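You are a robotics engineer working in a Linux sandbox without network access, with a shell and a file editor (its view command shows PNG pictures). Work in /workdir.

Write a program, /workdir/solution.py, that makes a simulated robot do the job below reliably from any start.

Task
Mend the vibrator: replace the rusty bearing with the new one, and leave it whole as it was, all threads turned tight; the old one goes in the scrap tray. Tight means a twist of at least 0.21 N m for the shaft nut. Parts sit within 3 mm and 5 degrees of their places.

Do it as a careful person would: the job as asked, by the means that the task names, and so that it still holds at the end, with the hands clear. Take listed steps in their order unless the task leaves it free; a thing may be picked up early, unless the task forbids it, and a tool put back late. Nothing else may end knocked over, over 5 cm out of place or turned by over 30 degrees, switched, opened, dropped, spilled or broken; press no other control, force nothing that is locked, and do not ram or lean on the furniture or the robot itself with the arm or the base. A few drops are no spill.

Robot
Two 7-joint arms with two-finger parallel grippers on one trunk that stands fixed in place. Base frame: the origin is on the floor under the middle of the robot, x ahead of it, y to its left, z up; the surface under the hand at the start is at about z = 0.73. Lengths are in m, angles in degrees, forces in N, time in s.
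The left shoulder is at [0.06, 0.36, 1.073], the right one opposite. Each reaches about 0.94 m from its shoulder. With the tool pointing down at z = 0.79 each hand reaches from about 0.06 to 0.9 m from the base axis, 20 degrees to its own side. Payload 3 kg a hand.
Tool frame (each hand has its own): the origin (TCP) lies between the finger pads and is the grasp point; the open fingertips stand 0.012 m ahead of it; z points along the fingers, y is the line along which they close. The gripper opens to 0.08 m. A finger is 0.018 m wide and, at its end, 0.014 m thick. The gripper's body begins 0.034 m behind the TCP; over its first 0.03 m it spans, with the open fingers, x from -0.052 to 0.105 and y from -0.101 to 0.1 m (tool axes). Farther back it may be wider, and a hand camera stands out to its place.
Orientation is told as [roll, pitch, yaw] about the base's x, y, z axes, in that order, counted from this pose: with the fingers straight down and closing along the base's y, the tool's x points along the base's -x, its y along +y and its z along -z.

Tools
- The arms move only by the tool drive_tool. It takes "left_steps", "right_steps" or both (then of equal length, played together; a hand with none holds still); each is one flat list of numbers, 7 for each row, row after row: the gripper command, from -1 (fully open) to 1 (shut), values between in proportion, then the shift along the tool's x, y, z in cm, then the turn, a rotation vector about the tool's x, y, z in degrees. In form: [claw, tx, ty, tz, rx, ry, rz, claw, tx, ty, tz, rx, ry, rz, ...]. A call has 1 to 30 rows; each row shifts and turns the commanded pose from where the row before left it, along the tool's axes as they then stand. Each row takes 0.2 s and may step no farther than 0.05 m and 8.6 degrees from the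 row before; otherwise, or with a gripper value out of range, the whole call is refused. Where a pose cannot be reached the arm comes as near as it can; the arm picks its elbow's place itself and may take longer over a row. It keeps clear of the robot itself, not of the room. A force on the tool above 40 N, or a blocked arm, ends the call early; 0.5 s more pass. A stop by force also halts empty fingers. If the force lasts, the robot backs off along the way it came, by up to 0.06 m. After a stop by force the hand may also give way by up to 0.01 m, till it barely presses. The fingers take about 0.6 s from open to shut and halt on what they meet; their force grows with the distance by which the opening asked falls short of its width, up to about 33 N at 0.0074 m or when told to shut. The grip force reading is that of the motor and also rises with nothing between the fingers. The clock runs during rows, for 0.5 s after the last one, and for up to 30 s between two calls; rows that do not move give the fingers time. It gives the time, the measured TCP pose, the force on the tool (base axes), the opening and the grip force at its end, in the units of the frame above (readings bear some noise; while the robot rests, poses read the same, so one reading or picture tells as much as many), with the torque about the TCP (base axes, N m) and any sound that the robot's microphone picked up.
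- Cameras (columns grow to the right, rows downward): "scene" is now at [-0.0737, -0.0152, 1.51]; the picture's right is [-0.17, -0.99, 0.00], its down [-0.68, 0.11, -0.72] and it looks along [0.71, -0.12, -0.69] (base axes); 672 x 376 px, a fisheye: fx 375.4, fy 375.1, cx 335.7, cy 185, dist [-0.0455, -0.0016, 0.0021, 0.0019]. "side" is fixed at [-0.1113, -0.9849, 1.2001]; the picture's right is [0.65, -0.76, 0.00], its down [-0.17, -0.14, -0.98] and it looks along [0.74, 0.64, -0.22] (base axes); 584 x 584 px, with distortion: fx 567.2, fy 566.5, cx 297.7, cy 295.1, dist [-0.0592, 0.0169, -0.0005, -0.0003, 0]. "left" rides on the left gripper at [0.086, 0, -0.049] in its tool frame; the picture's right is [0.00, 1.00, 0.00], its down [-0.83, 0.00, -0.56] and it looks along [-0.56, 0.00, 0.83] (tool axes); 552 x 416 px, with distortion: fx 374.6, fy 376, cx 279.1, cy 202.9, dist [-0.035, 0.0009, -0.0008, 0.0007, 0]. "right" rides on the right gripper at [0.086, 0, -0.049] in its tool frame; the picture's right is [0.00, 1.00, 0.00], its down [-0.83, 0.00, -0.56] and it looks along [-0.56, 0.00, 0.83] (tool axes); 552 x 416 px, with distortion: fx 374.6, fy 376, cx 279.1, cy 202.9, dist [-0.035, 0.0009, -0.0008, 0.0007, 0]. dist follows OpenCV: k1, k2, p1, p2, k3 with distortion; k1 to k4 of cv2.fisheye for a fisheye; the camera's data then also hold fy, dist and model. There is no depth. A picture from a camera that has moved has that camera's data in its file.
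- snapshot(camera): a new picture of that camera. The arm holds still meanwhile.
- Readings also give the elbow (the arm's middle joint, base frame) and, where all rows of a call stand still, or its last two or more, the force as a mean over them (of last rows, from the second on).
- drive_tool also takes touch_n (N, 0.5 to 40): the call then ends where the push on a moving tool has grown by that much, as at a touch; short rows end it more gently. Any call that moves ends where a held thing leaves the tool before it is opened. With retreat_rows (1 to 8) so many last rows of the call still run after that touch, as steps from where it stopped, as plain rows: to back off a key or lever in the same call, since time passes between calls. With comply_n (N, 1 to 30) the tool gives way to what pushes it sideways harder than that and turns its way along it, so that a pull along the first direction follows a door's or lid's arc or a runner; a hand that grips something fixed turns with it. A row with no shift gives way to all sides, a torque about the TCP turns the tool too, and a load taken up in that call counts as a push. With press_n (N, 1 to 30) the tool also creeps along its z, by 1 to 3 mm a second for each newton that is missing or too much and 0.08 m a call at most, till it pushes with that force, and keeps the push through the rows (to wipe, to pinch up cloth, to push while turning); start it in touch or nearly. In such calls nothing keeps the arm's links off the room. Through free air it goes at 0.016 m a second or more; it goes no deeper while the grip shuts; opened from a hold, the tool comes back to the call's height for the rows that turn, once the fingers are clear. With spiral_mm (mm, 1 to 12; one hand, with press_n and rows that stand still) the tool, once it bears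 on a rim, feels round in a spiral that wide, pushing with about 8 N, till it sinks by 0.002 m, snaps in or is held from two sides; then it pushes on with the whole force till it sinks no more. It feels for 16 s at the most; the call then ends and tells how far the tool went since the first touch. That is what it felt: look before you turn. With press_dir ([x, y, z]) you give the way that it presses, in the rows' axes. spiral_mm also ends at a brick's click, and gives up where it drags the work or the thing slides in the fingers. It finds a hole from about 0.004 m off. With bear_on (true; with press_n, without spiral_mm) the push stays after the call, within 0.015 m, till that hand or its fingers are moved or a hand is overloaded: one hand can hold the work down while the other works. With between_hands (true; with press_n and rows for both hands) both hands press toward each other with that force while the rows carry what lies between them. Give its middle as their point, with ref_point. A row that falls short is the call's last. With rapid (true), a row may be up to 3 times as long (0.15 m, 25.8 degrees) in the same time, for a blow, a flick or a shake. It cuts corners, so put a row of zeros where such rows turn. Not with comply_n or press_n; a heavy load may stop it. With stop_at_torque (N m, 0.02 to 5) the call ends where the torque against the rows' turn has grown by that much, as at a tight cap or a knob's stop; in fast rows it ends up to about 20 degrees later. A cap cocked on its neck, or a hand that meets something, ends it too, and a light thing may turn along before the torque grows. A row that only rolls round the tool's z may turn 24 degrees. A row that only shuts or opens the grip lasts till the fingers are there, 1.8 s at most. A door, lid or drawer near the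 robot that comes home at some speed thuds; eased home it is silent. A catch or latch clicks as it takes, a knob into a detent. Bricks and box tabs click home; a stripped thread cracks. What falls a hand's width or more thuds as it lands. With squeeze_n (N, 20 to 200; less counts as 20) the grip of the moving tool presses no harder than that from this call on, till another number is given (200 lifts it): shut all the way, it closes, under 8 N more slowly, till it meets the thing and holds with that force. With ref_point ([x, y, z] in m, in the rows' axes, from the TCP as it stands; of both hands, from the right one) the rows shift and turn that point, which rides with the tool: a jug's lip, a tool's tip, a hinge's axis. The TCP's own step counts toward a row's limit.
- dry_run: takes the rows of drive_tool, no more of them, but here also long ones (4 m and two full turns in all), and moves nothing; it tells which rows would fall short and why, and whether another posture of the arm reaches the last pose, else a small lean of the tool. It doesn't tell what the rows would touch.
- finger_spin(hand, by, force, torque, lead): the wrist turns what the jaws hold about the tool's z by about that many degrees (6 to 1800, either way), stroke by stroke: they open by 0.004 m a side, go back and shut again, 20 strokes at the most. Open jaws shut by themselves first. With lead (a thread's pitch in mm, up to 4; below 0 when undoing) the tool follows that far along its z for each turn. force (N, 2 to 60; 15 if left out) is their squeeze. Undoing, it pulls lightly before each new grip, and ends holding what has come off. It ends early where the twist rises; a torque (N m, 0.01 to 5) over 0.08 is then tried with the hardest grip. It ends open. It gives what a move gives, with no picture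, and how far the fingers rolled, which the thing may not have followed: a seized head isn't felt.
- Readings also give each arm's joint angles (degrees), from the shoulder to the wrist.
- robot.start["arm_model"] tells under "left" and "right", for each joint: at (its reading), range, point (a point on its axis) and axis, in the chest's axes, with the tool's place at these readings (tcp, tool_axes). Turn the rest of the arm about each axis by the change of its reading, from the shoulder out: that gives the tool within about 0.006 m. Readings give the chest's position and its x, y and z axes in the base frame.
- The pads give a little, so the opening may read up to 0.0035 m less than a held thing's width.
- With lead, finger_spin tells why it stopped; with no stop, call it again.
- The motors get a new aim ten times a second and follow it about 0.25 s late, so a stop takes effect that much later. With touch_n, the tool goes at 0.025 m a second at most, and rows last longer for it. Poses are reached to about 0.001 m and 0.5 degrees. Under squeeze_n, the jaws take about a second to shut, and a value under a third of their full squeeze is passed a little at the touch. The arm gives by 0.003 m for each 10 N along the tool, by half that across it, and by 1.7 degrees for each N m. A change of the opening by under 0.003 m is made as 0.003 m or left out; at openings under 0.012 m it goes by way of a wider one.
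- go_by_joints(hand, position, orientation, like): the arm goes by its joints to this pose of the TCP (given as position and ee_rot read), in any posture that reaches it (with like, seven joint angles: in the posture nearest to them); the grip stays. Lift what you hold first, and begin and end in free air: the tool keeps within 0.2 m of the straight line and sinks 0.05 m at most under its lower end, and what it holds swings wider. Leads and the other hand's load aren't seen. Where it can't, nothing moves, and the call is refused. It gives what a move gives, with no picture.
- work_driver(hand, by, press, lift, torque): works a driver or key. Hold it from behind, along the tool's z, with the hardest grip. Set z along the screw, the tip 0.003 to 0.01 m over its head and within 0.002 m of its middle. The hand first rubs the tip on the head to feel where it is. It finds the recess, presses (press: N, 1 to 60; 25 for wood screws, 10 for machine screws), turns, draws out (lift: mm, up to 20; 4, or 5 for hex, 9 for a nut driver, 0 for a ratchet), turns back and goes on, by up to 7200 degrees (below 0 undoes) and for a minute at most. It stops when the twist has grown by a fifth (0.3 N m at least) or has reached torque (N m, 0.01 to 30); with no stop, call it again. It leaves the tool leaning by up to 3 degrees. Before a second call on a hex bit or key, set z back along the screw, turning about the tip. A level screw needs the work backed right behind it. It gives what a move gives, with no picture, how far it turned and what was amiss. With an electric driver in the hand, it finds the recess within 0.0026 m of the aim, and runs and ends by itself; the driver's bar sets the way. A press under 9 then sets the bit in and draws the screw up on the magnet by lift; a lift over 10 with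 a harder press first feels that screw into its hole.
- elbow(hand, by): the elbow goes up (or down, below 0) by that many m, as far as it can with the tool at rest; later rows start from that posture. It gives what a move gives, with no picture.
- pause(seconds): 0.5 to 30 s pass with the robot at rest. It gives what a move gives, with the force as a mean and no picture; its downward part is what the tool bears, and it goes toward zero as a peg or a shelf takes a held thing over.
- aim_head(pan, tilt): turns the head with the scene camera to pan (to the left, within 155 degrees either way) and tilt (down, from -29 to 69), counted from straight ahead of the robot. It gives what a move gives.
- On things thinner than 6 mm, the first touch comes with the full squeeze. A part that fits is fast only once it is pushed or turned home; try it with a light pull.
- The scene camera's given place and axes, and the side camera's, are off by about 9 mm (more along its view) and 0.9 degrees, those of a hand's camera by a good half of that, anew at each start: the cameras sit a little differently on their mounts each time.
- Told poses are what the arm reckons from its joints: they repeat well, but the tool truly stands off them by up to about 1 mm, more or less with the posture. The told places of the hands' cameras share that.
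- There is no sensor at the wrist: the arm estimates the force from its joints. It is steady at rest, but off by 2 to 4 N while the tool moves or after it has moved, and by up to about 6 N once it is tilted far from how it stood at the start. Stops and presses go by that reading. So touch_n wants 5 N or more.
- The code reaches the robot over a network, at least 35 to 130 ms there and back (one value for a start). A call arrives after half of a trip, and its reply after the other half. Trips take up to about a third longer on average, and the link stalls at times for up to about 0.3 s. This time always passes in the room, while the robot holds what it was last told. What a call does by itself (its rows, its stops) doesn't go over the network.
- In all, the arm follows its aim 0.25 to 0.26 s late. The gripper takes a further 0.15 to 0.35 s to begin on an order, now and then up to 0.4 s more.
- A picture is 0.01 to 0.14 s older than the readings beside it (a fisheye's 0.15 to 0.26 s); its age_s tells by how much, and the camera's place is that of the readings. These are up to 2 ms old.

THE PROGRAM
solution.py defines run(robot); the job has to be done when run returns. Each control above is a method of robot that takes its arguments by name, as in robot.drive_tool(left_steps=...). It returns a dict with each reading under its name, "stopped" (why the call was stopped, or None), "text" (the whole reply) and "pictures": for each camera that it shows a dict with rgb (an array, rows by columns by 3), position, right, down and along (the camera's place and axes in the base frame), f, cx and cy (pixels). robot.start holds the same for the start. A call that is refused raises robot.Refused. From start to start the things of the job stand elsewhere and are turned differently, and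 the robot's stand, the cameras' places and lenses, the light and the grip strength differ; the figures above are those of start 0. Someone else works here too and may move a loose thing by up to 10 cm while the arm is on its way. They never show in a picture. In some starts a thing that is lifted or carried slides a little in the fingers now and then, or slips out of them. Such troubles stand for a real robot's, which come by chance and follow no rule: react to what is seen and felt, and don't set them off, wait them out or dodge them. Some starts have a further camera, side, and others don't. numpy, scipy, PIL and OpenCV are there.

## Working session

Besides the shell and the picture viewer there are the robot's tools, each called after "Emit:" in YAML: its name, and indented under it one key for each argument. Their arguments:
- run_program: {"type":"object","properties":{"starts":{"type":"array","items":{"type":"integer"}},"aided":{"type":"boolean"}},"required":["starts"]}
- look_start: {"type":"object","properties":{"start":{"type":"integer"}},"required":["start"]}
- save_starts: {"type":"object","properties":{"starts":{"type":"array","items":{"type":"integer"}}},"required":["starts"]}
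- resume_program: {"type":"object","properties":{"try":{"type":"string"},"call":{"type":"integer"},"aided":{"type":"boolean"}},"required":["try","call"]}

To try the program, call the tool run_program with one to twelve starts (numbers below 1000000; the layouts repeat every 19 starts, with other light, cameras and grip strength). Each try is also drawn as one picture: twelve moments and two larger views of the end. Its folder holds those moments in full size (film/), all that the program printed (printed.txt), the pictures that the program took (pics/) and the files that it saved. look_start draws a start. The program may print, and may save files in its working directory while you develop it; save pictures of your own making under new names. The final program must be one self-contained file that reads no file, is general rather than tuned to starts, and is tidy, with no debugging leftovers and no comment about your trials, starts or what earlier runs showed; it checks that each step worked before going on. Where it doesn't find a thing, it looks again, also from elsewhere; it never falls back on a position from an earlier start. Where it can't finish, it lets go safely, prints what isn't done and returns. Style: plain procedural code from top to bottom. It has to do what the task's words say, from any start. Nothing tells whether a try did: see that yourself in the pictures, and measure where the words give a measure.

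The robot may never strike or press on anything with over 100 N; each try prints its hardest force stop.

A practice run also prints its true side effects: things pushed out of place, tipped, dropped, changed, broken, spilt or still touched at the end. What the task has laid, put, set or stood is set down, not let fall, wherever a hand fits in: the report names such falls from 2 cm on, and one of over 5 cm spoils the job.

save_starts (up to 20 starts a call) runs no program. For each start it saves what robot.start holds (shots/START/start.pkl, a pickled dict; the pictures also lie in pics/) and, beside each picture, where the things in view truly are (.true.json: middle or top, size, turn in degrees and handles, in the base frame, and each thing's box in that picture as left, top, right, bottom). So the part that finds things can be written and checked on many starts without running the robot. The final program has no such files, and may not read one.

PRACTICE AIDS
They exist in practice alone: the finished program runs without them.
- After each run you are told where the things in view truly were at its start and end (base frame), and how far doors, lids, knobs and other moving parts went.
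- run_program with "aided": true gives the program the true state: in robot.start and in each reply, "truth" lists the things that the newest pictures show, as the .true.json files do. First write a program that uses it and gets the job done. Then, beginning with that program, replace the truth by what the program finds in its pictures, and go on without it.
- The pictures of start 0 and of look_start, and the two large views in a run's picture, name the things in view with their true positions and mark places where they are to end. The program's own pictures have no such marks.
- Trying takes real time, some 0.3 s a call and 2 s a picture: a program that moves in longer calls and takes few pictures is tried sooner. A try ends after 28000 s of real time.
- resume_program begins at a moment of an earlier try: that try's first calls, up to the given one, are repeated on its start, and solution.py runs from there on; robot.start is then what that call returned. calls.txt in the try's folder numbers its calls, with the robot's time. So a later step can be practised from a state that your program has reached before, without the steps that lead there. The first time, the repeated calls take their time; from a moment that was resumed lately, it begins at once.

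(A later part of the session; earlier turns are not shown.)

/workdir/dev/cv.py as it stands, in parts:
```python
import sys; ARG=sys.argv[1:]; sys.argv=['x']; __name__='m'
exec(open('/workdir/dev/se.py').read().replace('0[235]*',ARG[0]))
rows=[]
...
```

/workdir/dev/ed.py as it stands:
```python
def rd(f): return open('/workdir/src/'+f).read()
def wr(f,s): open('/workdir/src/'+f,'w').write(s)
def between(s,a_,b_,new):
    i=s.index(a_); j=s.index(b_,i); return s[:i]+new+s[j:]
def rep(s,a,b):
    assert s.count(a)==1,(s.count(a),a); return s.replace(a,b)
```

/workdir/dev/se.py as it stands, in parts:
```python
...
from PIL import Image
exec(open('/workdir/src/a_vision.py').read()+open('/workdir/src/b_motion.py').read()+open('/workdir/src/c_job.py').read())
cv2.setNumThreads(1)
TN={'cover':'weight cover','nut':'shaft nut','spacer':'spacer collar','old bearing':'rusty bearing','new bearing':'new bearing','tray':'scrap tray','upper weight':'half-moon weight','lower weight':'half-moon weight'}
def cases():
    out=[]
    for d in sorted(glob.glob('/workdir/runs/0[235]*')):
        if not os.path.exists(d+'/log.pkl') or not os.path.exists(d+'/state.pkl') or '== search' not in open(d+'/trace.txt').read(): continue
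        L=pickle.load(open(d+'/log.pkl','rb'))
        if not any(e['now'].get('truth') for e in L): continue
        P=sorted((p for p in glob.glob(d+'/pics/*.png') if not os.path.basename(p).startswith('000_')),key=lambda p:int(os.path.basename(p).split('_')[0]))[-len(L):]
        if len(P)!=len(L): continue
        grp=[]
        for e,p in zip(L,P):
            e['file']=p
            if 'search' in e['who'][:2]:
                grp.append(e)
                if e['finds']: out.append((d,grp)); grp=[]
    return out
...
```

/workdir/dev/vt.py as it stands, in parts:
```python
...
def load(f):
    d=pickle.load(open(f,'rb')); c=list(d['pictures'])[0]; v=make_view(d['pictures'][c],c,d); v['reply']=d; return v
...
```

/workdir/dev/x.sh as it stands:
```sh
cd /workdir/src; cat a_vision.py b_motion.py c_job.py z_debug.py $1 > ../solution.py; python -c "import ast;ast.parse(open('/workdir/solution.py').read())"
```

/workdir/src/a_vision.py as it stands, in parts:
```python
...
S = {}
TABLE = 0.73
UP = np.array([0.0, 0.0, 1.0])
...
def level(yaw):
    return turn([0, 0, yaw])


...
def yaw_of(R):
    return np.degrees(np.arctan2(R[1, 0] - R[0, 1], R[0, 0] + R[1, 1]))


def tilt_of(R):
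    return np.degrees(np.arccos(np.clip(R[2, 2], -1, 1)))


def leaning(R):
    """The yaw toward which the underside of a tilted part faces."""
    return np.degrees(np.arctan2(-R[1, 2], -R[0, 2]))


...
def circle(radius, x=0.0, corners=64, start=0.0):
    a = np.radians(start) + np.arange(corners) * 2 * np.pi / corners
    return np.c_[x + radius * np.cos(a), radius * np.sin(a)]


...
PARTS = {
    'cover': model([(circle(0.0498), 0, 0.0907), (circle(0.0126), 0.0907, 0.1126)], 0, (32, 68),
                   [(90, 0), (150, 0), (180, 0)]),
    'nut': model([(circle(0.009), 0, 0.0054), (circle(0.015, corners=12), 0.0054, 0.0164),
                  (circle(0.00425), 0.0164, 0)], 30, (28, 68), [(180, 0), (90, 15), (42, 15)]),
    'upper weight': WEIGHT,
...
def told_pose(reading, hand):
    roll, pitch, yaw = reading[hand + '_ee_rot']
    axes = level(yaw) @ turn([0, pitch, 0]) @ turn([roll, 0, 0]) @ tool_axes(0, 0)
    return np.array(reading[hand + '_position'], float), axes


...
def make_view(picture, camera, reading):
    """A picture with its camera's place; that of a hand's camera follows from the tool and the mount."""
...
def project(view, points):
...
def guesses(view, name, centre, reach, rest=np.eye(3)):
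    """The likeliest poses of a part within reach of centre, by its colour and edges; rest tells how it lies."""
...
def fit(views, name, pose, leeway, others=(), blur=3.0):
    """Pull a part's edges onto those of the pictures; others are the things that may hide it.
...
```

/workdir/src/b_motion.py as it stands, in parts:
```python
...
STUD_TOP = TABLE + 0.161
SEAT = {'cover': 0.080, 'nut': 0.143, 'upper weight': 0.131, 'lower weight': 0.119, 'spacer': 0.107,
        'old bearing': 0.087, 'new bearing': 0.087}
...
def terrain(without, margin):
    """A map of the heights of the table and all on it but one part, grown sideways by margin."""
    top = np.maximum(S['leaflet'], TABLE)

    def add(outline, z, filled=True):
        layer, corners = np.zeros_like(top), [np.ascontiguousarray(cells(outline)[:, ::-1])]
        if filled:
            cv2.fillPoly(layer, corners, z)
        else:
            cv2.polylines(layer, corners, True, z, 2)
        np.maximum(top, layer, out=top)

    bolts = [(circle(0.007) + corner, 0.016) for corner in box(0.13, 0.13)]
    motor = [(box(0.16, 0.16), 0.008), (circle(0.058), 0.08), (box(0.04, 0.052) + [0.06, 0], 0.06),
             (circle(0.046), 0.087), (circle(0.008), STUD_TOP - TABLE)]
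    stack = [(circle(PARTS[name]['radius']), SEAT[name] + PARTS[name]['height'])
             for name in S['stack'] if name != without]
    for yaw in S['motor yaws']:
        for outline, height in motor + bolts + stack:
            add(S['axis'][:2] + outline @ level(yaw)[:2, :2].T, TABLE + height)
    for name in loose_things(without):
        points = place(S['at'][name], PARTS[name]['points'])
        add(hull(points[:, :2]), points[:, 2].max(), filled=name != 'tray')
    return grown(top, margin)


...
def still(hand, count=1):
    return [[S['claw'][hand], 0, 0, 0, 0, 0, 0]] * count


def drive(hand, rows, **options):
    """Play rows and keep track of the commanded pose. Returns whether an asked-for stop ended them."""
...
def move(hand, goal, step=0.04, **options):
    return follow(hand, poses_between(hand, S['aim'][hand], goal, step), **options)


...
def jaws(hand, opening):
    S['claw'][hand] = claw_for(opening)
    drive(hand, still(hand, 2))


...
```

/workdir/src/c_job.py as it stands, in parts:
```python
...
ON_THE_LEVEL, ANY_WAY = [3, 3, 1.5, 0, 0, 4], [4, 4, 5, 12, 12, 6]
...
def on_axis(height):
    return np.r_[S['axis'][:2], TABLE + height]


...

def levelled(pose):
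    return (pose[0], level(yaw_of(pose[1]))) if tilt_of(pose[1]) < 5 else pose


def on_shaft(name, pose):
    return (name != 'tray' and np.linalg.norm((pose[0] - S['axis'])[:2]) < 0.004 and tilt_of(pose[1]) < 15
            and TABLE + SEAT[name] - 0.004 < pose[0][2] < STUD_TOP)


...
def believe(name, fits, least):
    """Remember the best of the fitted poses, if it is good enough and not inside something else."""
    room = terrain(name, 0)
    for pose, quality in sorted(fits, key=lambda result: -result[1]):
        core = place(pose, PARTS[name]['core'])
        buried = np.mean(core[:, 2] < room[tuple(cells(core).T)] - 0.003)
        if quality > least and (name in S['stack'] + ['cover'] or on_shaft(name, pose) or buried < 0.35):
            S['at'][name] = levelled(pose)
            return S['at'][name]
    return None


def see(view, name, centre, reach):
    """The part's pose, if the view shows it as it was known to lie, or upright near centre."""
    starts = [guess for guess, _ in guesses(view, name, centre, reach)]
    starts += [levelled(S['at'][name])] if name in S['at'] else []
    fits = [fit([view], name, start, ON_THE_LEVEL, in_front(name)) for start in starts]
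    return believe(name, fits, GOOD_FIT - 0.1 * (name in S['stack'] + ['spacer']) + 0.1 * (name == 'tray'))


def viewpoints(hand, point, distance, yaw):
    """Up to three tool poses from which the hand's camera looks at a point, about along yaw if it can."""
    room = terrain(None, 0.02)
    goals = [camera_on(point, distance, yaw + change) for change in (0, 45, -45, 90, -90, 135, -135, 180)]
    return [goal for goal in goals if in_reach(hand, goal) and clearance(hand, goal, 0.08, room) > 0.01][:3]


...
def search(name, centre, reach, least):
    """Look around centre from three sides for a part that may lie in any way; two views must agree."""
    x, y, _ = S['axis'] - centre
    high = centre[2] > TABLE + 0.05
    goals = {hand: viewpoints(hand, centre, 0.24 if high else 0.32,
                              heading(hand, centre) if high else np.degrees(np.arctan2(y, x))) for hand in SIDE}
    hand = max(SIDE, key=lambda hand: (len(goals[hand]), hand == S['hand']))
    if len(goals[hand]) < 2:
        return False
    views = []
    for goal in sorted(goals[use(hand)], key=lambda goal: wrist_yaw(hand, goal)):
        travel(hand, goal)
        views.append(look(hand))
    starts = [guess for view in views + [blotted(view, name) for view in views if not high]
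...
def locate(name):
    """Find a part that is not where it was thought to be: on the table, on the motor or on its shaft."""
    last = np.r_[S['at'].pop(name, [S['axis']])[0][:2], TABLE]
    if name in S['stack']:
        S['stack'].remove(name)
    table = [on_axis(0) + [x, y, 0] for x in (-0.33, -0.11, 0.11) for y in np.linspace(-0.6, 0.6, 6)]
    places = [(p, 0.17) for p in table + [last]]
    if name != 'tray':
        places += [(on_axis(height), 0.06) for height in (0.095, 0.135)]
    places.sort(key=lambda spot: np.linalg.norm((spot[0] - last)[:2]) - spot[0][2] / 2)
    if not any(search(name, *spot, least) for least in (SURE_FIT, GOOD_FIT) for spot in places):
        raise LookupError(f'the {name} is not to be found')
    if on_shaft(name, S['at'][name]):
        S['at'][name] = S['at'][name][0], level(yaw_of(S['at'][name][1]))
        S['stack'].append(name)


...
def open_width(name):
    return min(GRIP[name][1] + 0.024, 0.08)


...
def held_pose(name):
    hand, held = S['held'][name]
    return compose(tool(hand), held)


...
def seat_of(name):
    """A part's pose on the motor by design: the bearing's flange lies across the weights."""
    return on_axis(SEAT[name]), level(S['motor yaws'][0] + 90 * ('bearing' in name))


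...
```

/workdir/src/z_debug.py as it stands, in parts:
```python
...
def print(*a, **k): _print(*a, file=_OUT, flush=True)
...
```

View /workdir/dev/m.png

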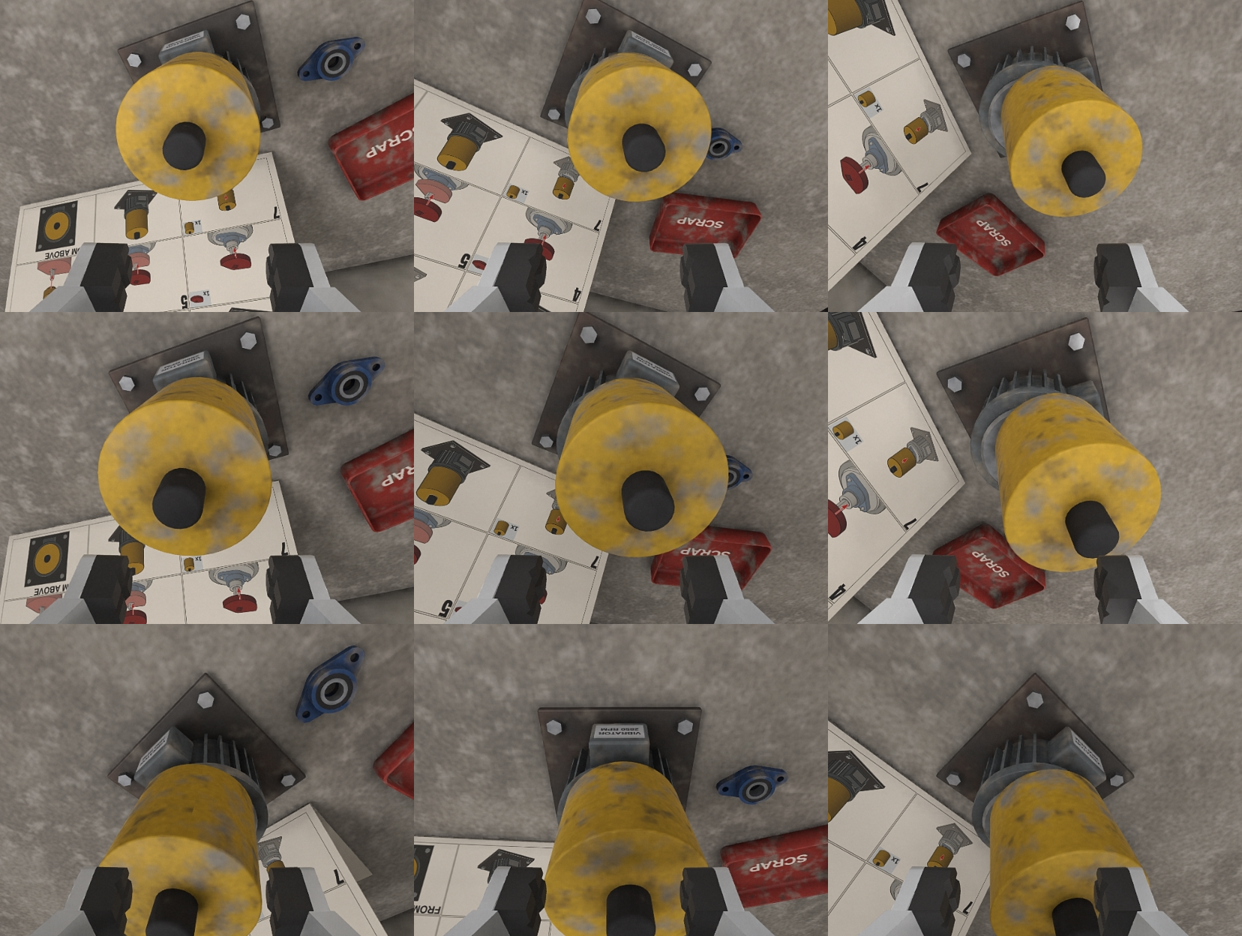

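```bash
cd /workdir && python - <<'E'
exec(open('/workdir/dev/ed.py').read())
s=rd('a_vision.py')
s=rep(s,"[(90, 0), (150, 0), (180, 0)]),","[(9, 0), (20, 0), (90, 0), (150, 0), (180, 0)]),")
wr('a_vision.py',s)
s=rd('b_motion.py')
s=rep(s,"""    for yaw in S['motor yaws']:
        for outline, height in motor + bolts + stack:""","""    lost_cover = [] if 'cover' in [without, *S['at']] else [(circle(0.085), 0.21)]
    for yaw in S['motor yaws']:
        for outline, height in motor + bolts + stack + lost_cover:""")
wr('b_motion.py',s)
s=rd('c_job.py')
s=rep(s,"""def levelled(pose):
    return (pose[0], level(yaw_of(pose[1]))) if tilt_of(pose[1]) < 5 else pose
""","""def levelled(name, pose):
    return (pose[0], level(yaw_of(pose[1]))) if tilt_of(pose[1]) < (1.5 if name == 'cover' else 5) else pose
""")
s=rep(s,"S['at'][name] = levelled(pose)","S['at'][name] = levelled(name, pose)")
s=rep(s,"[levelled(S['at'][name])]","[levelled(name, S['at'][name])]")
s=rep(s,"""    return (name != 'tray' and np.linalg.norm((pose[0] - S['axis'])[:2]) < 0.004 and tilt_of(pose[1]) < 15
            and TABLE + SEAT[name] - 0.004 < pose[0][2] < STUD_TOP)""","""    return (name != 'tray' and np.linalg.norm((pose[0] - S['axis'])[:2]) < 0.004
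            and tilt_of(pose[1]) < (1.5 if name == 'cover' else 15)
            and TABLE + SEAT[name] - 0.004 < pose[0][2] < STUD_TOP)""")
wr('c_job.py',s)
E
grep -n "levelled" src/*.py
cat > dev/cw.py <<'E'
import sys,time; ARG=sys.argv[1:]; sys.argv=['x']; __name__='m'
exec(open('/workdir/dev/se.py').read().replace('0[235]*',ARG[0]))
def fmt(p): return f"{(p[0]*1000).round(1).tolist()} tilt {tilt_of(p[1]):.1f} lean {leaning(p[1]):.0f}"
for d,grp in cases():
    e=grp[-1]; name='cover'
    if e['finds'][0][0]!=name or (ARG[1:] and str(e['n']) not in ARG[1:]): continue
    st=pickle.load(open(d+'/state.pkl','rb')); grp=grp[-3:]
    S.clear(); S.update(st); S.update(mount=dict(e['mount']),white=dict(e['white']),at=dict(e['at']),stack=list(e['stack']),axis=e['axis'],now=e['now'])
    views=[make_view(dict(g['picture'],rgb=np.array(Image.open(g['file']).convert('RGB'))),g['camera'],g['now']) for g in grp]
    p=grp[0]['picture']; centre=np.array(p['position'])+0.32*np.array(p['along']); high=abs(centre[2]-TABLE)>0.012
    if high: centre=np.array(p['position'])+0.24*np.array(p['along']); centre=on_axis(0.095 if centre[2]<TABLE+0.115 else 0.135)
    else: centre[2]=TABLE
    reach=0.06 if high else 0.17; t0=time.process_time()
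    starts=[g for v in views for rest in [np.eye(3),*PARTS[name]['toppled']] for g,_ in guesses(v,name,centre,reach,rest)]
    fits=[(*fit(views,name,s,ANY_WAY,[],blur=6),s) for s in starts]; fits.sort(key=lambda r:-r[1])
    print(os.path.basename(d),e['n'],centre.round(3),[(t['centre'],t['tilt']) for t in e['now']['truth'] if t['name']=='weight cover'],round(time.process_time()-t0))
    for pose,q,s in fits[:3]:
        p2,q2=fit(views,name,pose,ANY_WAY,[],blur=10); print('    ',fmt(s),'->',fmt(pose),round(q,2),'->',fmt(p2),round(q2,2))
E
python dev/cw.py 052_start314 36 42 50 56 62 68
```

```text
src/c_job.py:119:def levelled(name, pose):
src/c_job.py:145:            S['at'][name] = levelled(name, pose)
src/c_job.py:153:    starts += [levelled(name, S['at'][name])] if name in S['at'] else []
052_start314 36 [ 0.679 -0.05   0.865] [([0.652, -0.05, 0.869], 11)] 13
     [649.1, -52.0, 872.8] tilt 9.0 lean -18 -> [649.4, -50.6, 870.9] tilt 8.3 lean -12 0.23 -> [650.4, -50.3, 869.6] tilt 8.1 lean -7 0.22
     [645.3, -48.3, 977.6] tilt 180.0 lean -180 -> [644.3, -49.3, 978.8] tilt 178.9 lean 157 0.23 -> [643.3, -48.8, 979.3] tilt 178.1 lean 150 0.23
     [647.2, -98.7, 914.7] tilt 90.0 lean -84 -> [649.5, -97.9, 920.1] tilt 92.2 lean -83 0.23 -> [650.0, -97.3, 919.2] tilt 91.0 lean -83 0.2
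052_start314 42 [ 0.679 -0.05   0.825] [([0.652, -0.05, 0.869], 11)] 13
     [641.6, -59.5, 825.0] tilt 0.0 lean -180 -> [650.6, -56.5, 819.9] tilt 5.5 lean -7 0.27 -> [662.0, -49.7, 813.0] tilt 11.1 lean 1 0.83
     [650.9, -48.3, 832.8] tilt 9.0 lean 24 -> [659.4, -49.6, 828.6] tilt 12.6 lean 2 0.26 -> [659.2, -52.2, 826.5] tilt 12.7 lean -5 0.17
     [643.5, -48.3, 937.6] tilt 180.0 lean -180 -> [642.5, -47.8, 936.5] tilt 175.1 lean 153 0.25 -> [641.2, -48.1, 935.7] tilt 172.5 lean 165 0.21
052_start314 50 [ 0.679 -0.05   0.865] [([0.652, -0.05, 0.869], 11)] 12
     [645.3, -50.2, 977.6] tilt 180.0 lean -180 -> [643.9, -49.3, 978.5] tilt 178.3 lean -154 0.24 -> [643.5, -49.4, 978.3] tilt 178.0 lean -156 0.19
     [649.1, -52.0, 872.8] tilt 9.0 lean -18 -> [650.5, -50.5, 869.6] tilt 8.3 lean -9 0.22 -> [650.2, -50.5, 868.1] tilt 7.3 lean -10 0.22
     [643.5, -98.7, 914.7] tilt 90.0 lean -120 -> [643.2, -97.7, 916.2] tilt 91.1 lean -119 0.22 -> [643.7, -98.1, 917.4] tilt 91.9 lean -119 0.21
052_start314 56 [ 0.679 -0.05   0.825] [([0.652, -0.05, 0.869], 11)] 14
     [678.9, -48.3, 928.5] tilt 150.0 lean -0 -> [680.2, -48.4, 929.6] tilt 148.0 lean 2 0.31 -> [680.3, -48.3, 929.4] tilt 147.9 lean 3 0.31
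     [636.0, -53.9, 928.5] tilt 150.0 lean -126 -> [638.2, -54.8, 923.8] tilt 147.6 lean -125 0.3 -> [638.7, -53.9, 922.0] tilt 148.9 lean -127 0.2
     [677.1, -50.2, 928.5] tilt 150.0 lean -0 -> [679.9, -49.8, 929.4] tilt 148.1 lean 0 0.29 -> [680.0, -48.5, 929.7] tilt 148.0 lean 2 0.31
052_start314 62 [ 0.68  -0.051  0.73 ] [([0.657, -0.045, 0.87], 10)] 38
     [666.4, -47.2, 730.0] tilt 0.0 lean -180 -> [674.8, -51.2, 723.6] tilt 6.7 lean -21 0.3 -> [679.9, -50.9, 725.4] tilt 9.6 lean -13 0.31
     [664.6, -60.3, 833.5] tilt 150.0 lean -150 -> [659.1, -52.1, 836.0] tilt 147.9 lean -163 0.3 -> [657.9, -51.0, 835.8] tilt 147.5 lean -164 0.29
     [660.8, -43.5, 730.0] tilt 0.0 lean -180 -> [670.5, -46.3, 722.7] tilt 3.9 lean 4 0.28 -> [677.9, -51.2, 724.5] tilt 8.4 lean -17 0.31
052_start314 68 [ 0.57 -0.17  0.73] [([0.657, -0.045, 0.87], 10)] 9
     [651.9, -56.3, 833.5] tilt 150.0 lean -156 -> [663.3, -51.1, 825.8] tilt 161.6 lean -162 0.39 -> [663.2, -49.7, 825.0] tilt 162.7 lean -155 0.35
     [659.4, -43.3, 833.5] tilt 150.0 lean -162 -> [659.7, -48.9, 832.9] tilt 149.3 lean -154 0.38 -> [660.1, -48.7, 832.5] tilt 149.7 lean -155 0.37
     [653.8, -61.9, 833.5] tilt 150.0 lean -126 -> [662.4, -49.9, 826.8] tilt 161.4 lean -147 0.36 -> [664.0, -47.9, 822.5] tilt 164.8 lean -153 0.35
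```

```bash
cd /workdir && sed -i 's/centre=on_axis(0.095 if centre\[2\]<TABLE+0.115 else 0.135)/centre=on_axis(0.08)/' dev/cw.py && python dev/cw.py 052_start314 36 42 50 56 82
```

```text
052_start314 36 [ 0.679 -0.05   0.81 ] [([0.652, -0.05, 0.869], 11)] 14
     [643.5, -50.2, 810.0] tilt 0.0 lean -180 -> [661.8, -50.0, 813.0] tilt 11.0 lean 1 0.88 -> [661.8, -50.0, 813.0] tilt 11.0 lean 1 0.87
     [650.9, -39.0, 817.8] tilt 9.0 lean 54 -> [661.9, -49.9, 813.0] tilt 11.1 lean 1 0.88 -> [661.9, -49.9, 813.0] tilt 11.1 lean 1 0.88
     [665.9, -33.4, 827.0] tilt 20.0 lean 36 -> [661.8, -49.9, 813.0] tilt 11.1 lean 1 0.88 -> [661.9, -49.9, 813.0] tilt 11.1 lean 1 0.88
052_start314 42 [ 0.679 -0.05   0.81 ] [([0.652, -0.05, 0.869], 11)] 13
     [647.2, -67.0, 817.8] tilt 9.0 lean -60 -> [662.0, -49.7, 813.0] tilt 11.1 lean 1 0.84 -> [662.0, -49.7, 813.0] tilt 11.1 lean 1 0.84
     [650.9, -39.0, 817.8] tilt 9.0 lean 54 -> [661.9, -49.7, 813.0] tilt 11.0 lean 0 0.84 -> [661.9, -49.7, 813.0] tilt 11.0 lean 1 0.84
     [654.7, -40.8, 817.8] tilt 9.0 lean 42 -> [661.9, -49.7, 813.0] tilt 11.1 lean 1 0.84 -> [661.9, -49.7, 813.0] tilt 11.0 lean 1 0.83
052_start314 50 [ 0.679 -0.05   0.81 ] [([0.652, -0.05, 0.869], 11)] 12
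     [649.1, -35.2, 817.8] tilt 9.0 lean 60 -> [661.8, -50.0, 813.2] tilt 11.1 lean 0 0.83 -> [661.8, -50.0, 813.2] tilt 11.1 lean 0 0.83
     [650.9, -67.0, 817.8] tilt 9.0 lean -54 -> [661.8, -50.0, 813.2] tilt 11.1 lean 0 0.83 -> [661.7, -50.0, 813.2] tilt 11.1 lean 0 0.83
     [665.9, -70.7, 827.0] tilt 20.0 lean -36 -> [661.8, -49.9, 813.2] tilt 11.1 lean 0 0.83 -> [661.8, -49.9, 813.2] tilt 11.1 lean 0 0.82
052_start314 56 [ 0.679 -0.05   0.81 ] [([0.652, -0.05, 0.869], 11)] 12
     [650.9, -68.9, 817.8] tilt 9.0 lean -60 -> [662.0, -49.7, 813.0] tilt 11.2 lean 0 0.85 -> [662.0, -49.7, 813.0] tilt 11.2 lean 0 0.85
     [647.2, -67.0, 817.8] tilt 9.0 lean -60 -> [662.0, -49.7, 813.0] tilt 11.2 lean 0 0.85 -> [662.0, -49.7, 813.0] tilt 11.2 lean 0 0.85
     [637.8, -39.0, 817.8] tilt 9.0 lean 114 -> [662.0, -49.7, 813.0] tilt 11.1 lean 0 0.84 -> [662.0, -49.7, 813.0] tilt 11.1 lean 0 0.82
052_start314 82 [ 0.679 -0.05   0.81 ] [([0.688, -0.055, 0.87], 5)] 12
     [682.7, -55.8, 922.6] tilt 180.0 lean -180 -> [689.6, -56.3, 904.3] tilt 175.5 lean -32 0.87 -> [689.5, -56.3, 904.3] tilt 175.5 lean -32 0.87
     [680.8, -61.4, 922.6] tilt 180.0 lean -180 -> [689.6, -56.3, 904.3] tilt 175.5 lean -32 0.86 -> [689.5, -56.3, 904.3] tilt 175.5 lean -32 0.87
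     [677.1, -48.3, 817.8] tilt 9.0 lean 138 -> [683.6, -52.5, 813.8] tilt 4.5 lean 148 0.84 -> [683.6, -52.5, 813.8] tilt 4.5 lean 148 0.84
```

```bash
cd /workdir && python - <<'E'
exec(open('/workdir/dev/ed.py').read())
s=rd('c_job.py')
s=rep(s,"for height in (0.095, 0.135)]","for height in (min(SEAT[name], 0.095), 0.135)]")
s=rep(s,"""    goals = {hand: viewpoints(hand, centre, 0.24 if high else 0.32,
""","""    goals = {hand: viewpoints(hand, centre + UP * PARTS[name]['height'] / 2, 0.24 if high else 0.32,
""")
wr('c_job.py',s)
E
cat > dev/drop4.py <<'E'

import random, sys as _sys
_persist, _lift_off, _check_hold2 = persist, lift_off, check_hold
_D = {'left': 0, 'p': 0.8, 'only': None, 'n': 1}
def _drop(hand, name):
    if _D['left'] > 0 and random.random() < _D['p'] and (not _D['only'] or name in _D['only']):
        _D['left'] -= 1
        r = random.uniform(0.004, 0.03); way = level(random.uniform(0, 360)) @ [r, 0, 0]
        move(hand, (S['aim'][hand][0] + way, S['aim'][hand][1]))
        print('DROP', name, f"r={r:.3f}", held_pose(name)[0].round(3))
        jaws(hand, open_width(name)); drive(hand, still(hand, 2))
        raise RuntimeError('induced')
def lift_off(name):
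    _lift_off(name)
    try: _drop(S['hand'], name)
    except RuntimeError:
        S['stack'].append(name); raise
def check_hold(hand, name):
    if _sys._getframe(1).f_code.co_name == 'thread_on': _drop(hand, name)
    return _check_hold2(hand, name)
def persist(step, name):
    _D['left'] = _D['n']
    out = _persist(step, name); print('DONE', step.__name__, name); return out
_run0 = _run
def _run(robot):
    random.seed(int(abs(robot.start['right_position'][0]) * 1e4) + 1)
    _run0(robot)
E
cat dev/drop4.py > dev/drop5.py; cat >> dev/drop5.py <<'E'
_D.update(only=['cover'], p=1)
_survey = survey
def survey():
    _survey(); S['home']['old bearing'] = seat_of('old bearing')
    for k in range(4):
        persist(take_off, 'cover'); persist(put_on, 'cover')
    raise LookupError('test over')
E
sh dev/x.sh /workdir/dev/drop5.py
```

```text
(no output)
```

Emit:
run_program:
  starts: [314,316,317,318]
  aided: true

```text
start 314: the program ran to its end; ended at 706 s after 264 calls; force stops 0; side effects: vb cover was dropped, not set down; picture: runs/053_start314/film.png
truly, at the start (base frame, m): new bearing middle [0.689, 0.102, 0.74], turned 103.0 degrees; weight cover middle [0.68, -0.05, 0.867], turned -90.0 degrees; scrap tray top [0.835, 0.18, 0.734], turned -73.0 degrees
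truly, at the end (base frame, m): new bearing middle [0.689, 0.102, 0.74], turned 103.0 degrees; half-moon weight middle [0.668, -0.05, 0.855], turned -90.0 degrees; half-moon weight middle [0.668, -0.05, 0.867], turned -90.0 degrees; shaft nut middle [0.68, -0.05, 0.881], turned -89.0 degrees; weight cover middle [0.912, 0.032, 0.784], turned -71.0 degrees; rusty bearing middle [0.68, -0.05, 0.827], turned -90.0 degrees; scrap tray top [0.838, 0.214, 0.734], turned -82.0 degrees

start 316: the program ran to its end; ended at 491 s after 222 calls; force stops 0; side effects: none; picture: runs/053_start316/film.png
truly, at the start (base frame, m): new bearing middle [0.619, 0.14, 0.74], turned -24.0 degrees; weight cover middle [0.73, 0.0, 0.867], turned -90.0 degrees; scrap tray top [0.903, 0.248, 0.734], turned -109.0 degrees
truly, at the end (base frame, m): new bearing middle [0.619, 0.14, 0.74], turned -24.0 degrees; half-moon weight middle [0.718, 0.0, 0.855], turned -90.0 degrees; half-moon weight middle [0.718, 0.0, 0.867], turned -90.0 degrees; shaft nut middle [0.73, 0.0, 0.881], turned -90.0 degrees; weight cover middle [1.039, 0.139, 0.781], turned -72.0 degrees; rusty bearing middle [0.73, 0.0, 0.827], turned -90.0 degrees; scrap tray top [0.903, 0.248, 0.734], turned -109.0 degrees

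start 317: the program ran to its end; ended at 379 s after 181 calls; force stops 0; side effects: none; picture: runs/053_start317/film.png
truly, at the start (base frame, m): new bearing middle [0.526, -0.157, 0.74], turned 171.0 degrees; weight cover middle [0.68, -0.1, 0.867], turned -90.0 degrees; scrap tray top [0.756, 0.135, 0.734], turned 8.0 degrees; scrap tray middle [0.756, 0.135, 0.745], turned 8.0 degrees
truly, at the end (base frame, m): new bearing middle [0.526, -0.157, 0.74], turned 171.0 degrees; half-moon weight middle [0.668, -0.1, 0.855], turned -90.0 degrees; half-moon weight middle [0.668, -0.1, 0.867], turned -90.0 degrees; shaft nut middle [0.68, -0.1, 0.881], turned -90.0 degrees; weight cover middle [0.897, 0.076, 0.781], turned 134.0 degrees; rusty bearing middle [0.68, -0.1, 0.827], turned -90.0 degrees; scrap tray top [0.756, 0.135, 0.734], turned 8.0 degrees

start 318: the program ran to its end; ended at 649 s after 204 calls; force stops 7, the hardest at 43 N; side effects: none; picture: runs/053_start318/film.png
truly, at the start (base frame, m): new bearing middle [0.626, 0.087, 0.74], turned -18.0 degrees; weight cover middle [0.73, -0.15, 0.867], turned -90.0 degrees; scrap tray top [0.78, 0.067, 0.734], turned -89.0 degrees
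truly, at the end (base frame, m): new bearing middle [0.626, 0.087, 0.74], turned -18.0 degrees; half-moon weight middle [0.718, -0.15, 0.855], turned -90.0 degrees; half-moon weight middle [0.718, -0.15, 0.867], turned -90.0 degrees; shaft nut middle [0.73, -0.15, 0.881], turned -89.0 degrees; weight cover middle [0.719, -0.268, 0.784], turned -9.0 degrees; rusty bearing middle [0.73, -0.15, 0.827], turned -90.0 degrees; scrap tray top [0.78, 0.067, 0.734], turned -89.0 degrees
```

```bash
cd /workdir; for s in 314 316 317 318; do echo "=== $s"; grep -E "DROP|DONE|Giving|Traceback|Error|== (drag|tip|pick_up)|Trouble|T weight cover" runs/053_start$s/trace.txt | grep -v induced | sed -e 's/np.float64//g' -e 's/ *T weight cover/T/' -e 's/Trouble with the cover/!!/' | cut -c1-95 | tr '\n' ';' | cut -c1-3800; echo; done
```

```text
=== 314
T [0.68, -0.05, 0.867] -90.0 0;DROP cover r=0.027 [ 0.669 -0.074  0.9  ];T [0.645, -0.501, 0.786] -81.0 0;== pick_up ['cover', 'right', (33.927119832856754), 0];T [0.499, -0.419, 0.805] -81.0 0;T [0.499, -0.419, 0.786] -81.0 0;DONE take_off cover;== pick_up ['cover', 'right', 0, 0];DROP cover r=0.025 [ 0.676 -0.026  0.902];T [0.517, 0.271, 0.781] 166.0 90;T [0.474, 0.282, 0.781] -14.0 90;== pick_up ['cover', 'left', (-103.49696984327507), 47];T [0.438, -0.062, 0.803] -58.0 0;T [0.439, -0.062, 0.786] -58.0 0;== pick_up ['cover', 'right', 0, 0];T [0.68, -0.051, 0.957] -58.0 0;T [0.68, -0.05, 0.867] -58.0 0;DONE put_on cover;DROP cover r=0.028 [ 0.701 -0.03   0.898];T [0.912, 0.032, 0.784] -71.0 150;== tip_over ['cover'];Giving up: no hand can get at the cover. Not done: take off (cover), take off (nut), take off (;

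=== 316
T [0.73, 0.0, 0.867] -90.0 0;DROP cover r=0.007 [ 0.737 -0.005  0.9  ];T [0.718, 0.008, 0.871] -71.0 6;== pick_up ['cover', 'right', (74.67668721364787), 0];T [0.552, -0.359, 0.81] -68.0 2;T [0.559, -0.358, 0.805] -68.0 1;T [0.559, -0.358, 0.786] -68.0 0;DONE take_off cover;== pick_up ['cover', 'right', 0, 0];DROP cover r=0.009 [0.725 0.005 0.902];T [0.73, 0.0, 0.868] -62.0 0;DROP cover r=0.007 [0.736 0.002 0.899];T [0.73, 0.0, 0.868] -56.0 0;T [0.56, -0.359, 0.803] -58.0 0;T [0.56, -0.359, 0.786] -58.0 0;DONE take_off cover;== pick_up ['cover', 'right', 0, 0];T [0.73, 0.0, 0.958] -58.0 0;T [0.73, 0.0, 0.867] -58.0 0;DONE put_on cover;DROP cover r=0.015 [0.745 0.003 0.9  ];T [0.703, -0.001, 0.869] -65.0 11;== pick_up ['cover', 'right', (431.2616255411812), 0];T [0.543, -0.354, 0.806] -64.0 0;T [0.56, -0.359, 0.805] -64.0 0;T [0.56, -0.359, 0.786] -64.0 0;DONE take_off cover;== pick_up ['cover', 'right', 0, 0];!!: stopped in row 15 (right hand): the held thing left the tool.;T [0.667, -0.21, 0.786] -61.0 0;== pick_up ['cover', 'right', 0, 0];DROP cover r=0.019 [0.749 0.005 0.901];T [1.039, 0.139, 0.781] -72.0 90;== drag_clear ['cover'];Giving up: no hand can get at the cover. Not done: take off (cover), take off (nut), take off (;

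=== 317
T [0.68, -0.1, 0.867] -90.0 0;DROP cover r=0.005 [ 0.676 -0.097  0.9  ];T [0.68, -0.1, 0.868] -84.0 0;T [0.539, -0.48, 0.805] -84.0 0;T [0.538, -0.48, 0.786] -84.0 0;DONE take_off cover;== pick_up ['cover', 'right', 0, 0];DROP cover r=0.004 [ 0.679 -0.104  0.901];T [0.68, -0.1, 0.868] -95.0 0;DROP cover r=0.011 [ 0.69  -0.105  0.899];T [0.68, -0.1, 0.868] -92.0 0;T [0.541, -0.461, 0.805] -92.0 0;T [0.541, -0.461, 0.786] -92.0 0;DONE take_off cover;== pick_up ['cover', 'right', 0, 0];T [0.679, -0.099, 0.959] -92.0 0;T [0.68, -0.1, 0.867] -92.0 0;DONE put_on cover;DROP cover r=0.016 [ 0.697 -0.098  0.9  ];T [0.897, 0.076, 0.781] 134.0 90;== drag_clear ['cover'];Giving up: no hand can get at the cover. Not done: take off (cover), take off (nut), take off (;

=== 318
T [0.73, -0.15, 0.867] -90.0 0;DROP cover r=0.013 [ 0.727 -0.162  0.899];T [0.73, -0.15, 0.868] -54.0 0;T [0.54, -0.5, 0.806] -54.0 0;T [0.541, -0.5, 0.786] -54.0 0;DONE take_off cover;== pick_up ['cover', 'right', 0, 0];DROP cover r=0.023 [ 0.726 -0.172  0.902];T [0.712, -0.316, 0.784] -16.0 150;== tip_over ['cover'];T [0.719, -0.268, 0.784] -9.0 97;== drag_clear ['cover'];!!: stopped in row 14 (right hand): the force on the tool passed its limit at 40 N (the reading;== drag_clear ['cover'];!!: stopped in row 15 (right hand): the force on the tool passed its limit at 40 N (the reading;== drag_clear ['cover'];!!: stopped in row 15 (right hand): the force on the tool passed its limit at 42 N (the reading;== drag_clear ['cover'];!!: stopped in row 15 (right hand): the force on the tool passed its limit at 40 N (the reading;== drag_clear ['cover'];!!: stopped in row 15 (right hand): the force on the tool passed its limit at 40 N (the reading;== drag_clear ['cover'];!!: stopped in row 15 (right hand): the force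 on the tool passed its limit at 43 N (the reading;== drag_clear ['cover'];!!: stopped in row 15 (right hand): the force on the tool passed its limit at 40 N (the reading;Giving up: the cover gives too much trouble. Not done: take off (cover), take off (nut), take o;
```

```bash
cd /workdir && grep -n "" runs/053_start318/trace.txt | sed -n '/tip_over/,$p' | cut -c1-235 | sed 's/np.float[0-9]*//g' | head -48
```

```text
139:== tip_over ['cover']
140:#94 [203] follow<travel<fingertips_over<tip_over r n=14  p [0.7071, -0.3707, 0.8624] e [0.3, 0.0, 44.0] F [0.1, 0.1, -0.2] Mz 0.13 o 0.0019 g 0.0 
141:#95 [205] follow<move<feel<tip_over r n=8 {'touch_n': 8} p [0.7075, -0.3706, 0.8429] e [0.3, 0.0, 44.1] F [-0.2, 0.4, 0.4] Mz 0.26 o 0.0019 g 0.0 
142:#96 [210] follow<move<sweep<tip_over r n=22 {'touch_n': 25} p [0.7159, -0.274, 0.87] e [0.2, 0.0, 44.1] F [0.2, -1.0, 0.4] Mz -0.02 o 0.0019 g 0.1 
143:#97 [212] follow<move<sweep<tip_over r n=3  p [0.7162, -0.274, 0.9294] e [0.3, 0.0, 44.1] F [-0.6, -0.3, -1.1] Mz 0.02 o 0.0019 g 0.0 
144:== locate ['cover']
145:== search ['cover', 0.06, 0.6]
146:#98 [215] follow<travel<search<<genexpr> r n=13  p [0.6877, -0.128, 1.0715] e [0.2, 0.0, -27.6] F [-0.2, -0.2, -0.2] Mz -0.03 o 0.0019 g 0.0 
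147:#99 [215] look<search<<genexpr><locate PIC right
148:        T weight cover [0.719, -0.268, 0.784] -9.0 97
149:#100 [218] follow<travel<search<<genexpr> r n=9  p [0.6847, -0.1646, 1.0719] e [0.2, -0.1, 17.5] F [0.4, 1.3, 0.1] Mz -0.01 o 0.0019 g 0.0 
150:#101 [218] look<search<<genexpr><locate PIC right
151:#102 [220] follow<travel<search<<genexpr> r n=9  p [0.7081, -0.1929, 1.0717] e [0.0, -0.1, 62.5] F [0.6, 0.3, -0.6] Mz 0.02 o 0.0019 g 0.0 
152:#103 [220] look<search<<genexpr><locate PIC right
153:      find cover [699.9, -198.8, 920.8] yaw -98.6 tilt 88.8 q 0.25 | [686.8, -257.1, 924.1] yaw 88.0 tilt 93.1 q 0.25 [(0.25), (0.23), (0.22), (0.21)] NONE
154:== search ['cover', 0.17, 0.6]
155:#104 [230] follow<travel<search<<genexpr> r n=7  p [0.6457, -0.2417, 1.0024] e [0.0, -0.2, 33.8] F [0.1, 0.0, 0.5] Mz 0.23 o 0.0019 g 0.1 
156:#105 [230] look<search<<genexpr><locate PIC right
157:#106 [233] follow<travel<search<<genexpr> r n=9  p [0.7046, -0.2813, 1.0027] e [-0.1, -0.1, 78.8] F [-0.1, 0.3, 0.8] Mz 0.03 o 0.0019 g 0.1 
158:#107 [233] look<search<<genexpr><locate PIC right
159:#108 [235] follow<travel<search<<genexpr> r n=9  p [0.775, -0.2672, 1.0025] e [0.1, 0.1, 123.8] F [-0.2, 0.8, -0.4] Mz 0.19 o 0.0019 g 0.1 
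160:#109 [235] look<search<<genexpr><locate PIC right
161:      find cover [726.0, -212.0, 791.2] yaw -96.2 tilt 97.8 q 1.06 | [714.3, -301.0, 778.9] yaw 79.6 tilt 82.2 q 0.88 [(0.88), (0.31), (0.3), (0.28)] 
162:== drag_clear ['cover']
163:#110 [268] follow<travel<fingertips_over<drag_clear r n=14  p [0.7219, -0.2636, 0.8483] e [-0.1, -0.3, 53.2] F [-0.8, -0.4, 2.8] Mz 0.19 o 0.0019 g 0.0 stopped in row 14 (right hand): the force on the tool passed its limit at 40 N 
164:Trouble with the cover: stopped in row 14 (right hand): the force on the tool passed its limit at 40 N (the readings are from after the stop).
165:== make_safe []
166:#111 [272] follow<move<feel<make_safe r n=14 {'touch_n': 20} p [0.7212, -0.2638, 0.9073] e [-0.1, -0.2, 53.2] F [0.1, -0.7, -1.3] Mz -0.04 o 0.0019 g 0.0 
167:== locate ['cover']
168:== search ['cover', 0.06, 0.6]
169:#112 [276] follow<travel<search<<genexpr> r n=15  p [0.6856, -0.1272, 1.0705] e [-0.2, 0.0, -27.6] F [1.2, -0.4, 0.3] Mz 0.13 o 0.0019 g 0.0 
170:#113 [276] look<search<<genexpr><locate PIC right
171:#114 [278] follow<travel<search<<genexpr> r n=9  p [0.6828, -0.1643, 1.0705] e [-0.1, -0.1, 17.6] F [-0.3, -0.1, -0.1] Mz 0.07 o 0.0019 g 0.1 
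172:#115 [278] look<search<<genexpr><locate PIC right
173:#116 [281] follow<travel<search<<genexpr> r n=9  p [0.7059, -0.1923, 1.0711] e [-0.1, 0.0, 62.5] F [0.0, -0.5, -0.6] Mz 0.06 o 0.0019 g 0.0 
174:#117 [281] look<search<<genexpr><locate PIC right
175:      find cover [701.2, -167.4, 918.4] yaw -103.1 tilt 89.8 q 0.26 | [683.5, -167.7, 970.2] yaw 114.2 tilt 175.6 q 0.24 [(0.24), (0.22), (0.22), (0.21)] NONE
176:== search ['cover', 0.17, 0.6]
177:#118 [292] follow<travel<search<<genexpr> r n=7  p [0.6559, -0.2737, 1.0023] e [0.0, 0.2, 41.7] F [-0.3, -0.3, 0.4] Mz 0.15 o 0.0019 g 0.0 
178:#119 [292] look<search<<genexpr><locate PIC right
179:#120 [294] follow<travel<search<<genexpr> r n=9  p [0.7199, -0.3049, 1.0021] e [-0.3, 0.3, 86.7] F [0.9, 0.3, -0.7] Mz 0.12 o 0.0019 g 0.0 
180:#121 [294] look<search<<genexpr><locate PIC right
181:#122 [297] follow<travel<search<<genexpr> r n=9  p [0.7869, -0.2822, 1.0024] e [0.1, 0.0, 131.7] F [-0.3, -0.2, 0.3] Mz 0.07 o 0.0019 g 0.1 
182:#123 [297] look<search<<genexpr><locate PIC right
183:      find cover [726.2, -212.0, 791.5] yaw -92.7 tilt 97.8 q 1.02 | [714.6, -301.1, 779.3] yaw 77.5 tilt 82.1 q 0.71 [(0.71), (0.29), (0.28), (0.27)] 
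184:#124 [297] look<glance<glance<persist PIC scene
185:== put_on ['cover']
186:== restage ['cover']
```

View /workdir/runs/053_start318/film.png

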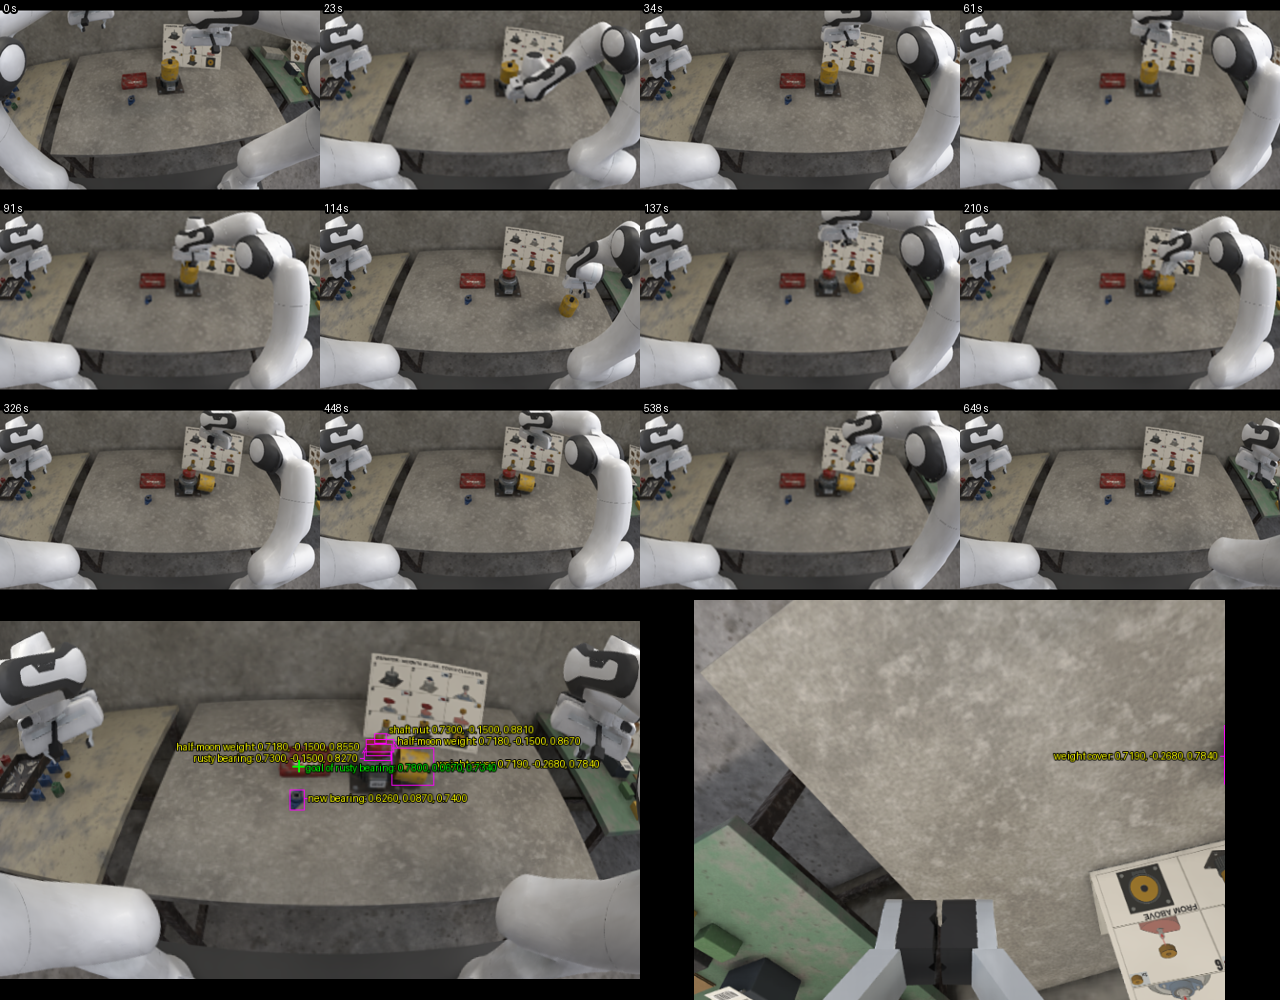

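```bash
cd /workdir && cat > dev/lf.py <<'E'
import sys; sys.argv=['x']; __name__='m'
exec(open('/workdir/dev/se.py').read())
np.set_printoptions(precision=3,suppress=True,linewidth=200)
from scipy.optimize import fsolve
tiles=[]
for run in ('053_start318','053_start317','053_start316','053_start314','051_start309','051_start307'):
    d='/workdir/runs/'+run; L=pickle.load(open(d+'/log.pkl','rb')); st=pickle.load(open(d+'/state.pkl','rb'))
    P=sorted((p for p in glob.glob(d+'/pics/*.png') if not os.path.basename(p).startswith('000_')),key=lambda p:int(os.path.basename(p).split('_')[0]))[-len(L):]
    S.clear(); S.update(st); e=L[0]; v=make_view(dict(e['picture'],rgb=np.array(Image.open(P[0]).convert('RGB'))),'scene',e['now']); v['eye']=v['eye']+S['head error']
    t=[t for g in L for t in g['now'].get('truth') or [] if t['name']=='leaflet']
    sh=cv2.GaussianBlur(v['image']/S['white']['scene'],(0,0),0.7); w=(sh.min(2)>1.3).astype(np.uint8); w=cv2.morphologyEx(w,cv2.MORPH_CLOSE,np.ones((5,5)))
    c=project(v,np.array(t[0]['centre'] if t else [0.9,-0.3,0.86])).round().astype(int); n,lab=cv2.connectedComponents(w)
    k=np.bincount(lab[c[1]-15:c[1]+15,c[0]-15:c[0]+15].ravel())[1:].argmax()+1
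    H=cv2.convexHull(np.argwhere(lab==k)[:,::-1].astype(np.int32)); Q=cv2.approxPolyDP(H,9,True)[:,0].astype(float); Q=Q[np.argsort(Q[:,1])]
    def back(px,z): return fsolve(lambda xy:project(v,np.r_[xy,z])-px,[0.9,-0.3])
    top=np.array([back(p,0.995) for p in Q[:2]]); foot=np.array([back(p,0.73) for p in Q[-2:]])
    print(run,len(Q),t and (t[0]['centre'],t[0]['size'],t[0]['yaw']),'top',top.ravel(),'foot',foot.ravel(),'run',np.linalg.norm(top.mean(0)-foot.mean(0)).round(3))
    im=v['rgb'].copy(); cv2.polylines(im,[H],True,(255,0,255)); tiles.append(im[:250,200:620])
Image.fromarray(np.vstack([np.hstack(tiles[:3]),np.hstack(tiles[3:])])).save('/workdir/dev/m.png')
E
python dev/lf.py 2>&1 | grep -v Warn
```

```text
053_start318 4 ([0.985, -0.354, 0.863], [0.42, 0.193, 0.265], -101.0) top [ 1.082 -0.168  1.003 -0.578] foot [ 1.02  -0.15   0.867 -0.555] run 0.102
053_start317 5 ([0.975, -0.334, 0.863], [0.42, 0.193, 0.265], -79.0) top [ 1.051 -0.516  0.98  -0.119] foot [ 0.929 -0.551  0.863 -0.191] run 0.13
053_start316 4 ([1.023, -0.186, 0.863], [0.42, 0.193, 0.265], -101.0) top [ 1.13   0.012  1.054 -0.403] foot [ 1.038  0.038  0.941 -0.388] run 0.104
053_start314 5 ([0.881, -0.205, 0.863], [0.42, 0.193, 0.265], -93.0) top [ 0.957 -0.002  0.913 -0.422] foot [ 0.799 -0.128  0.777 -0.411] run 0.158
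051_start309 4 ([0.926, -0.594, 0.863], [0.42, 0.193, 0.265], -78.0) top [ 0.937 -0.383  1.018 -0.781] foot [ 0.88  -0.82   0.796 -0.414] run 0.143
051_start307 4 ([0.884, -0.447, 0.863], [0.42, 0.193, 0.265], -100.0) top [ 0.957 -0.248  0.898 -0.656] foot [ 0.835 -0.232  0.766 -0.641] run 0.128
```

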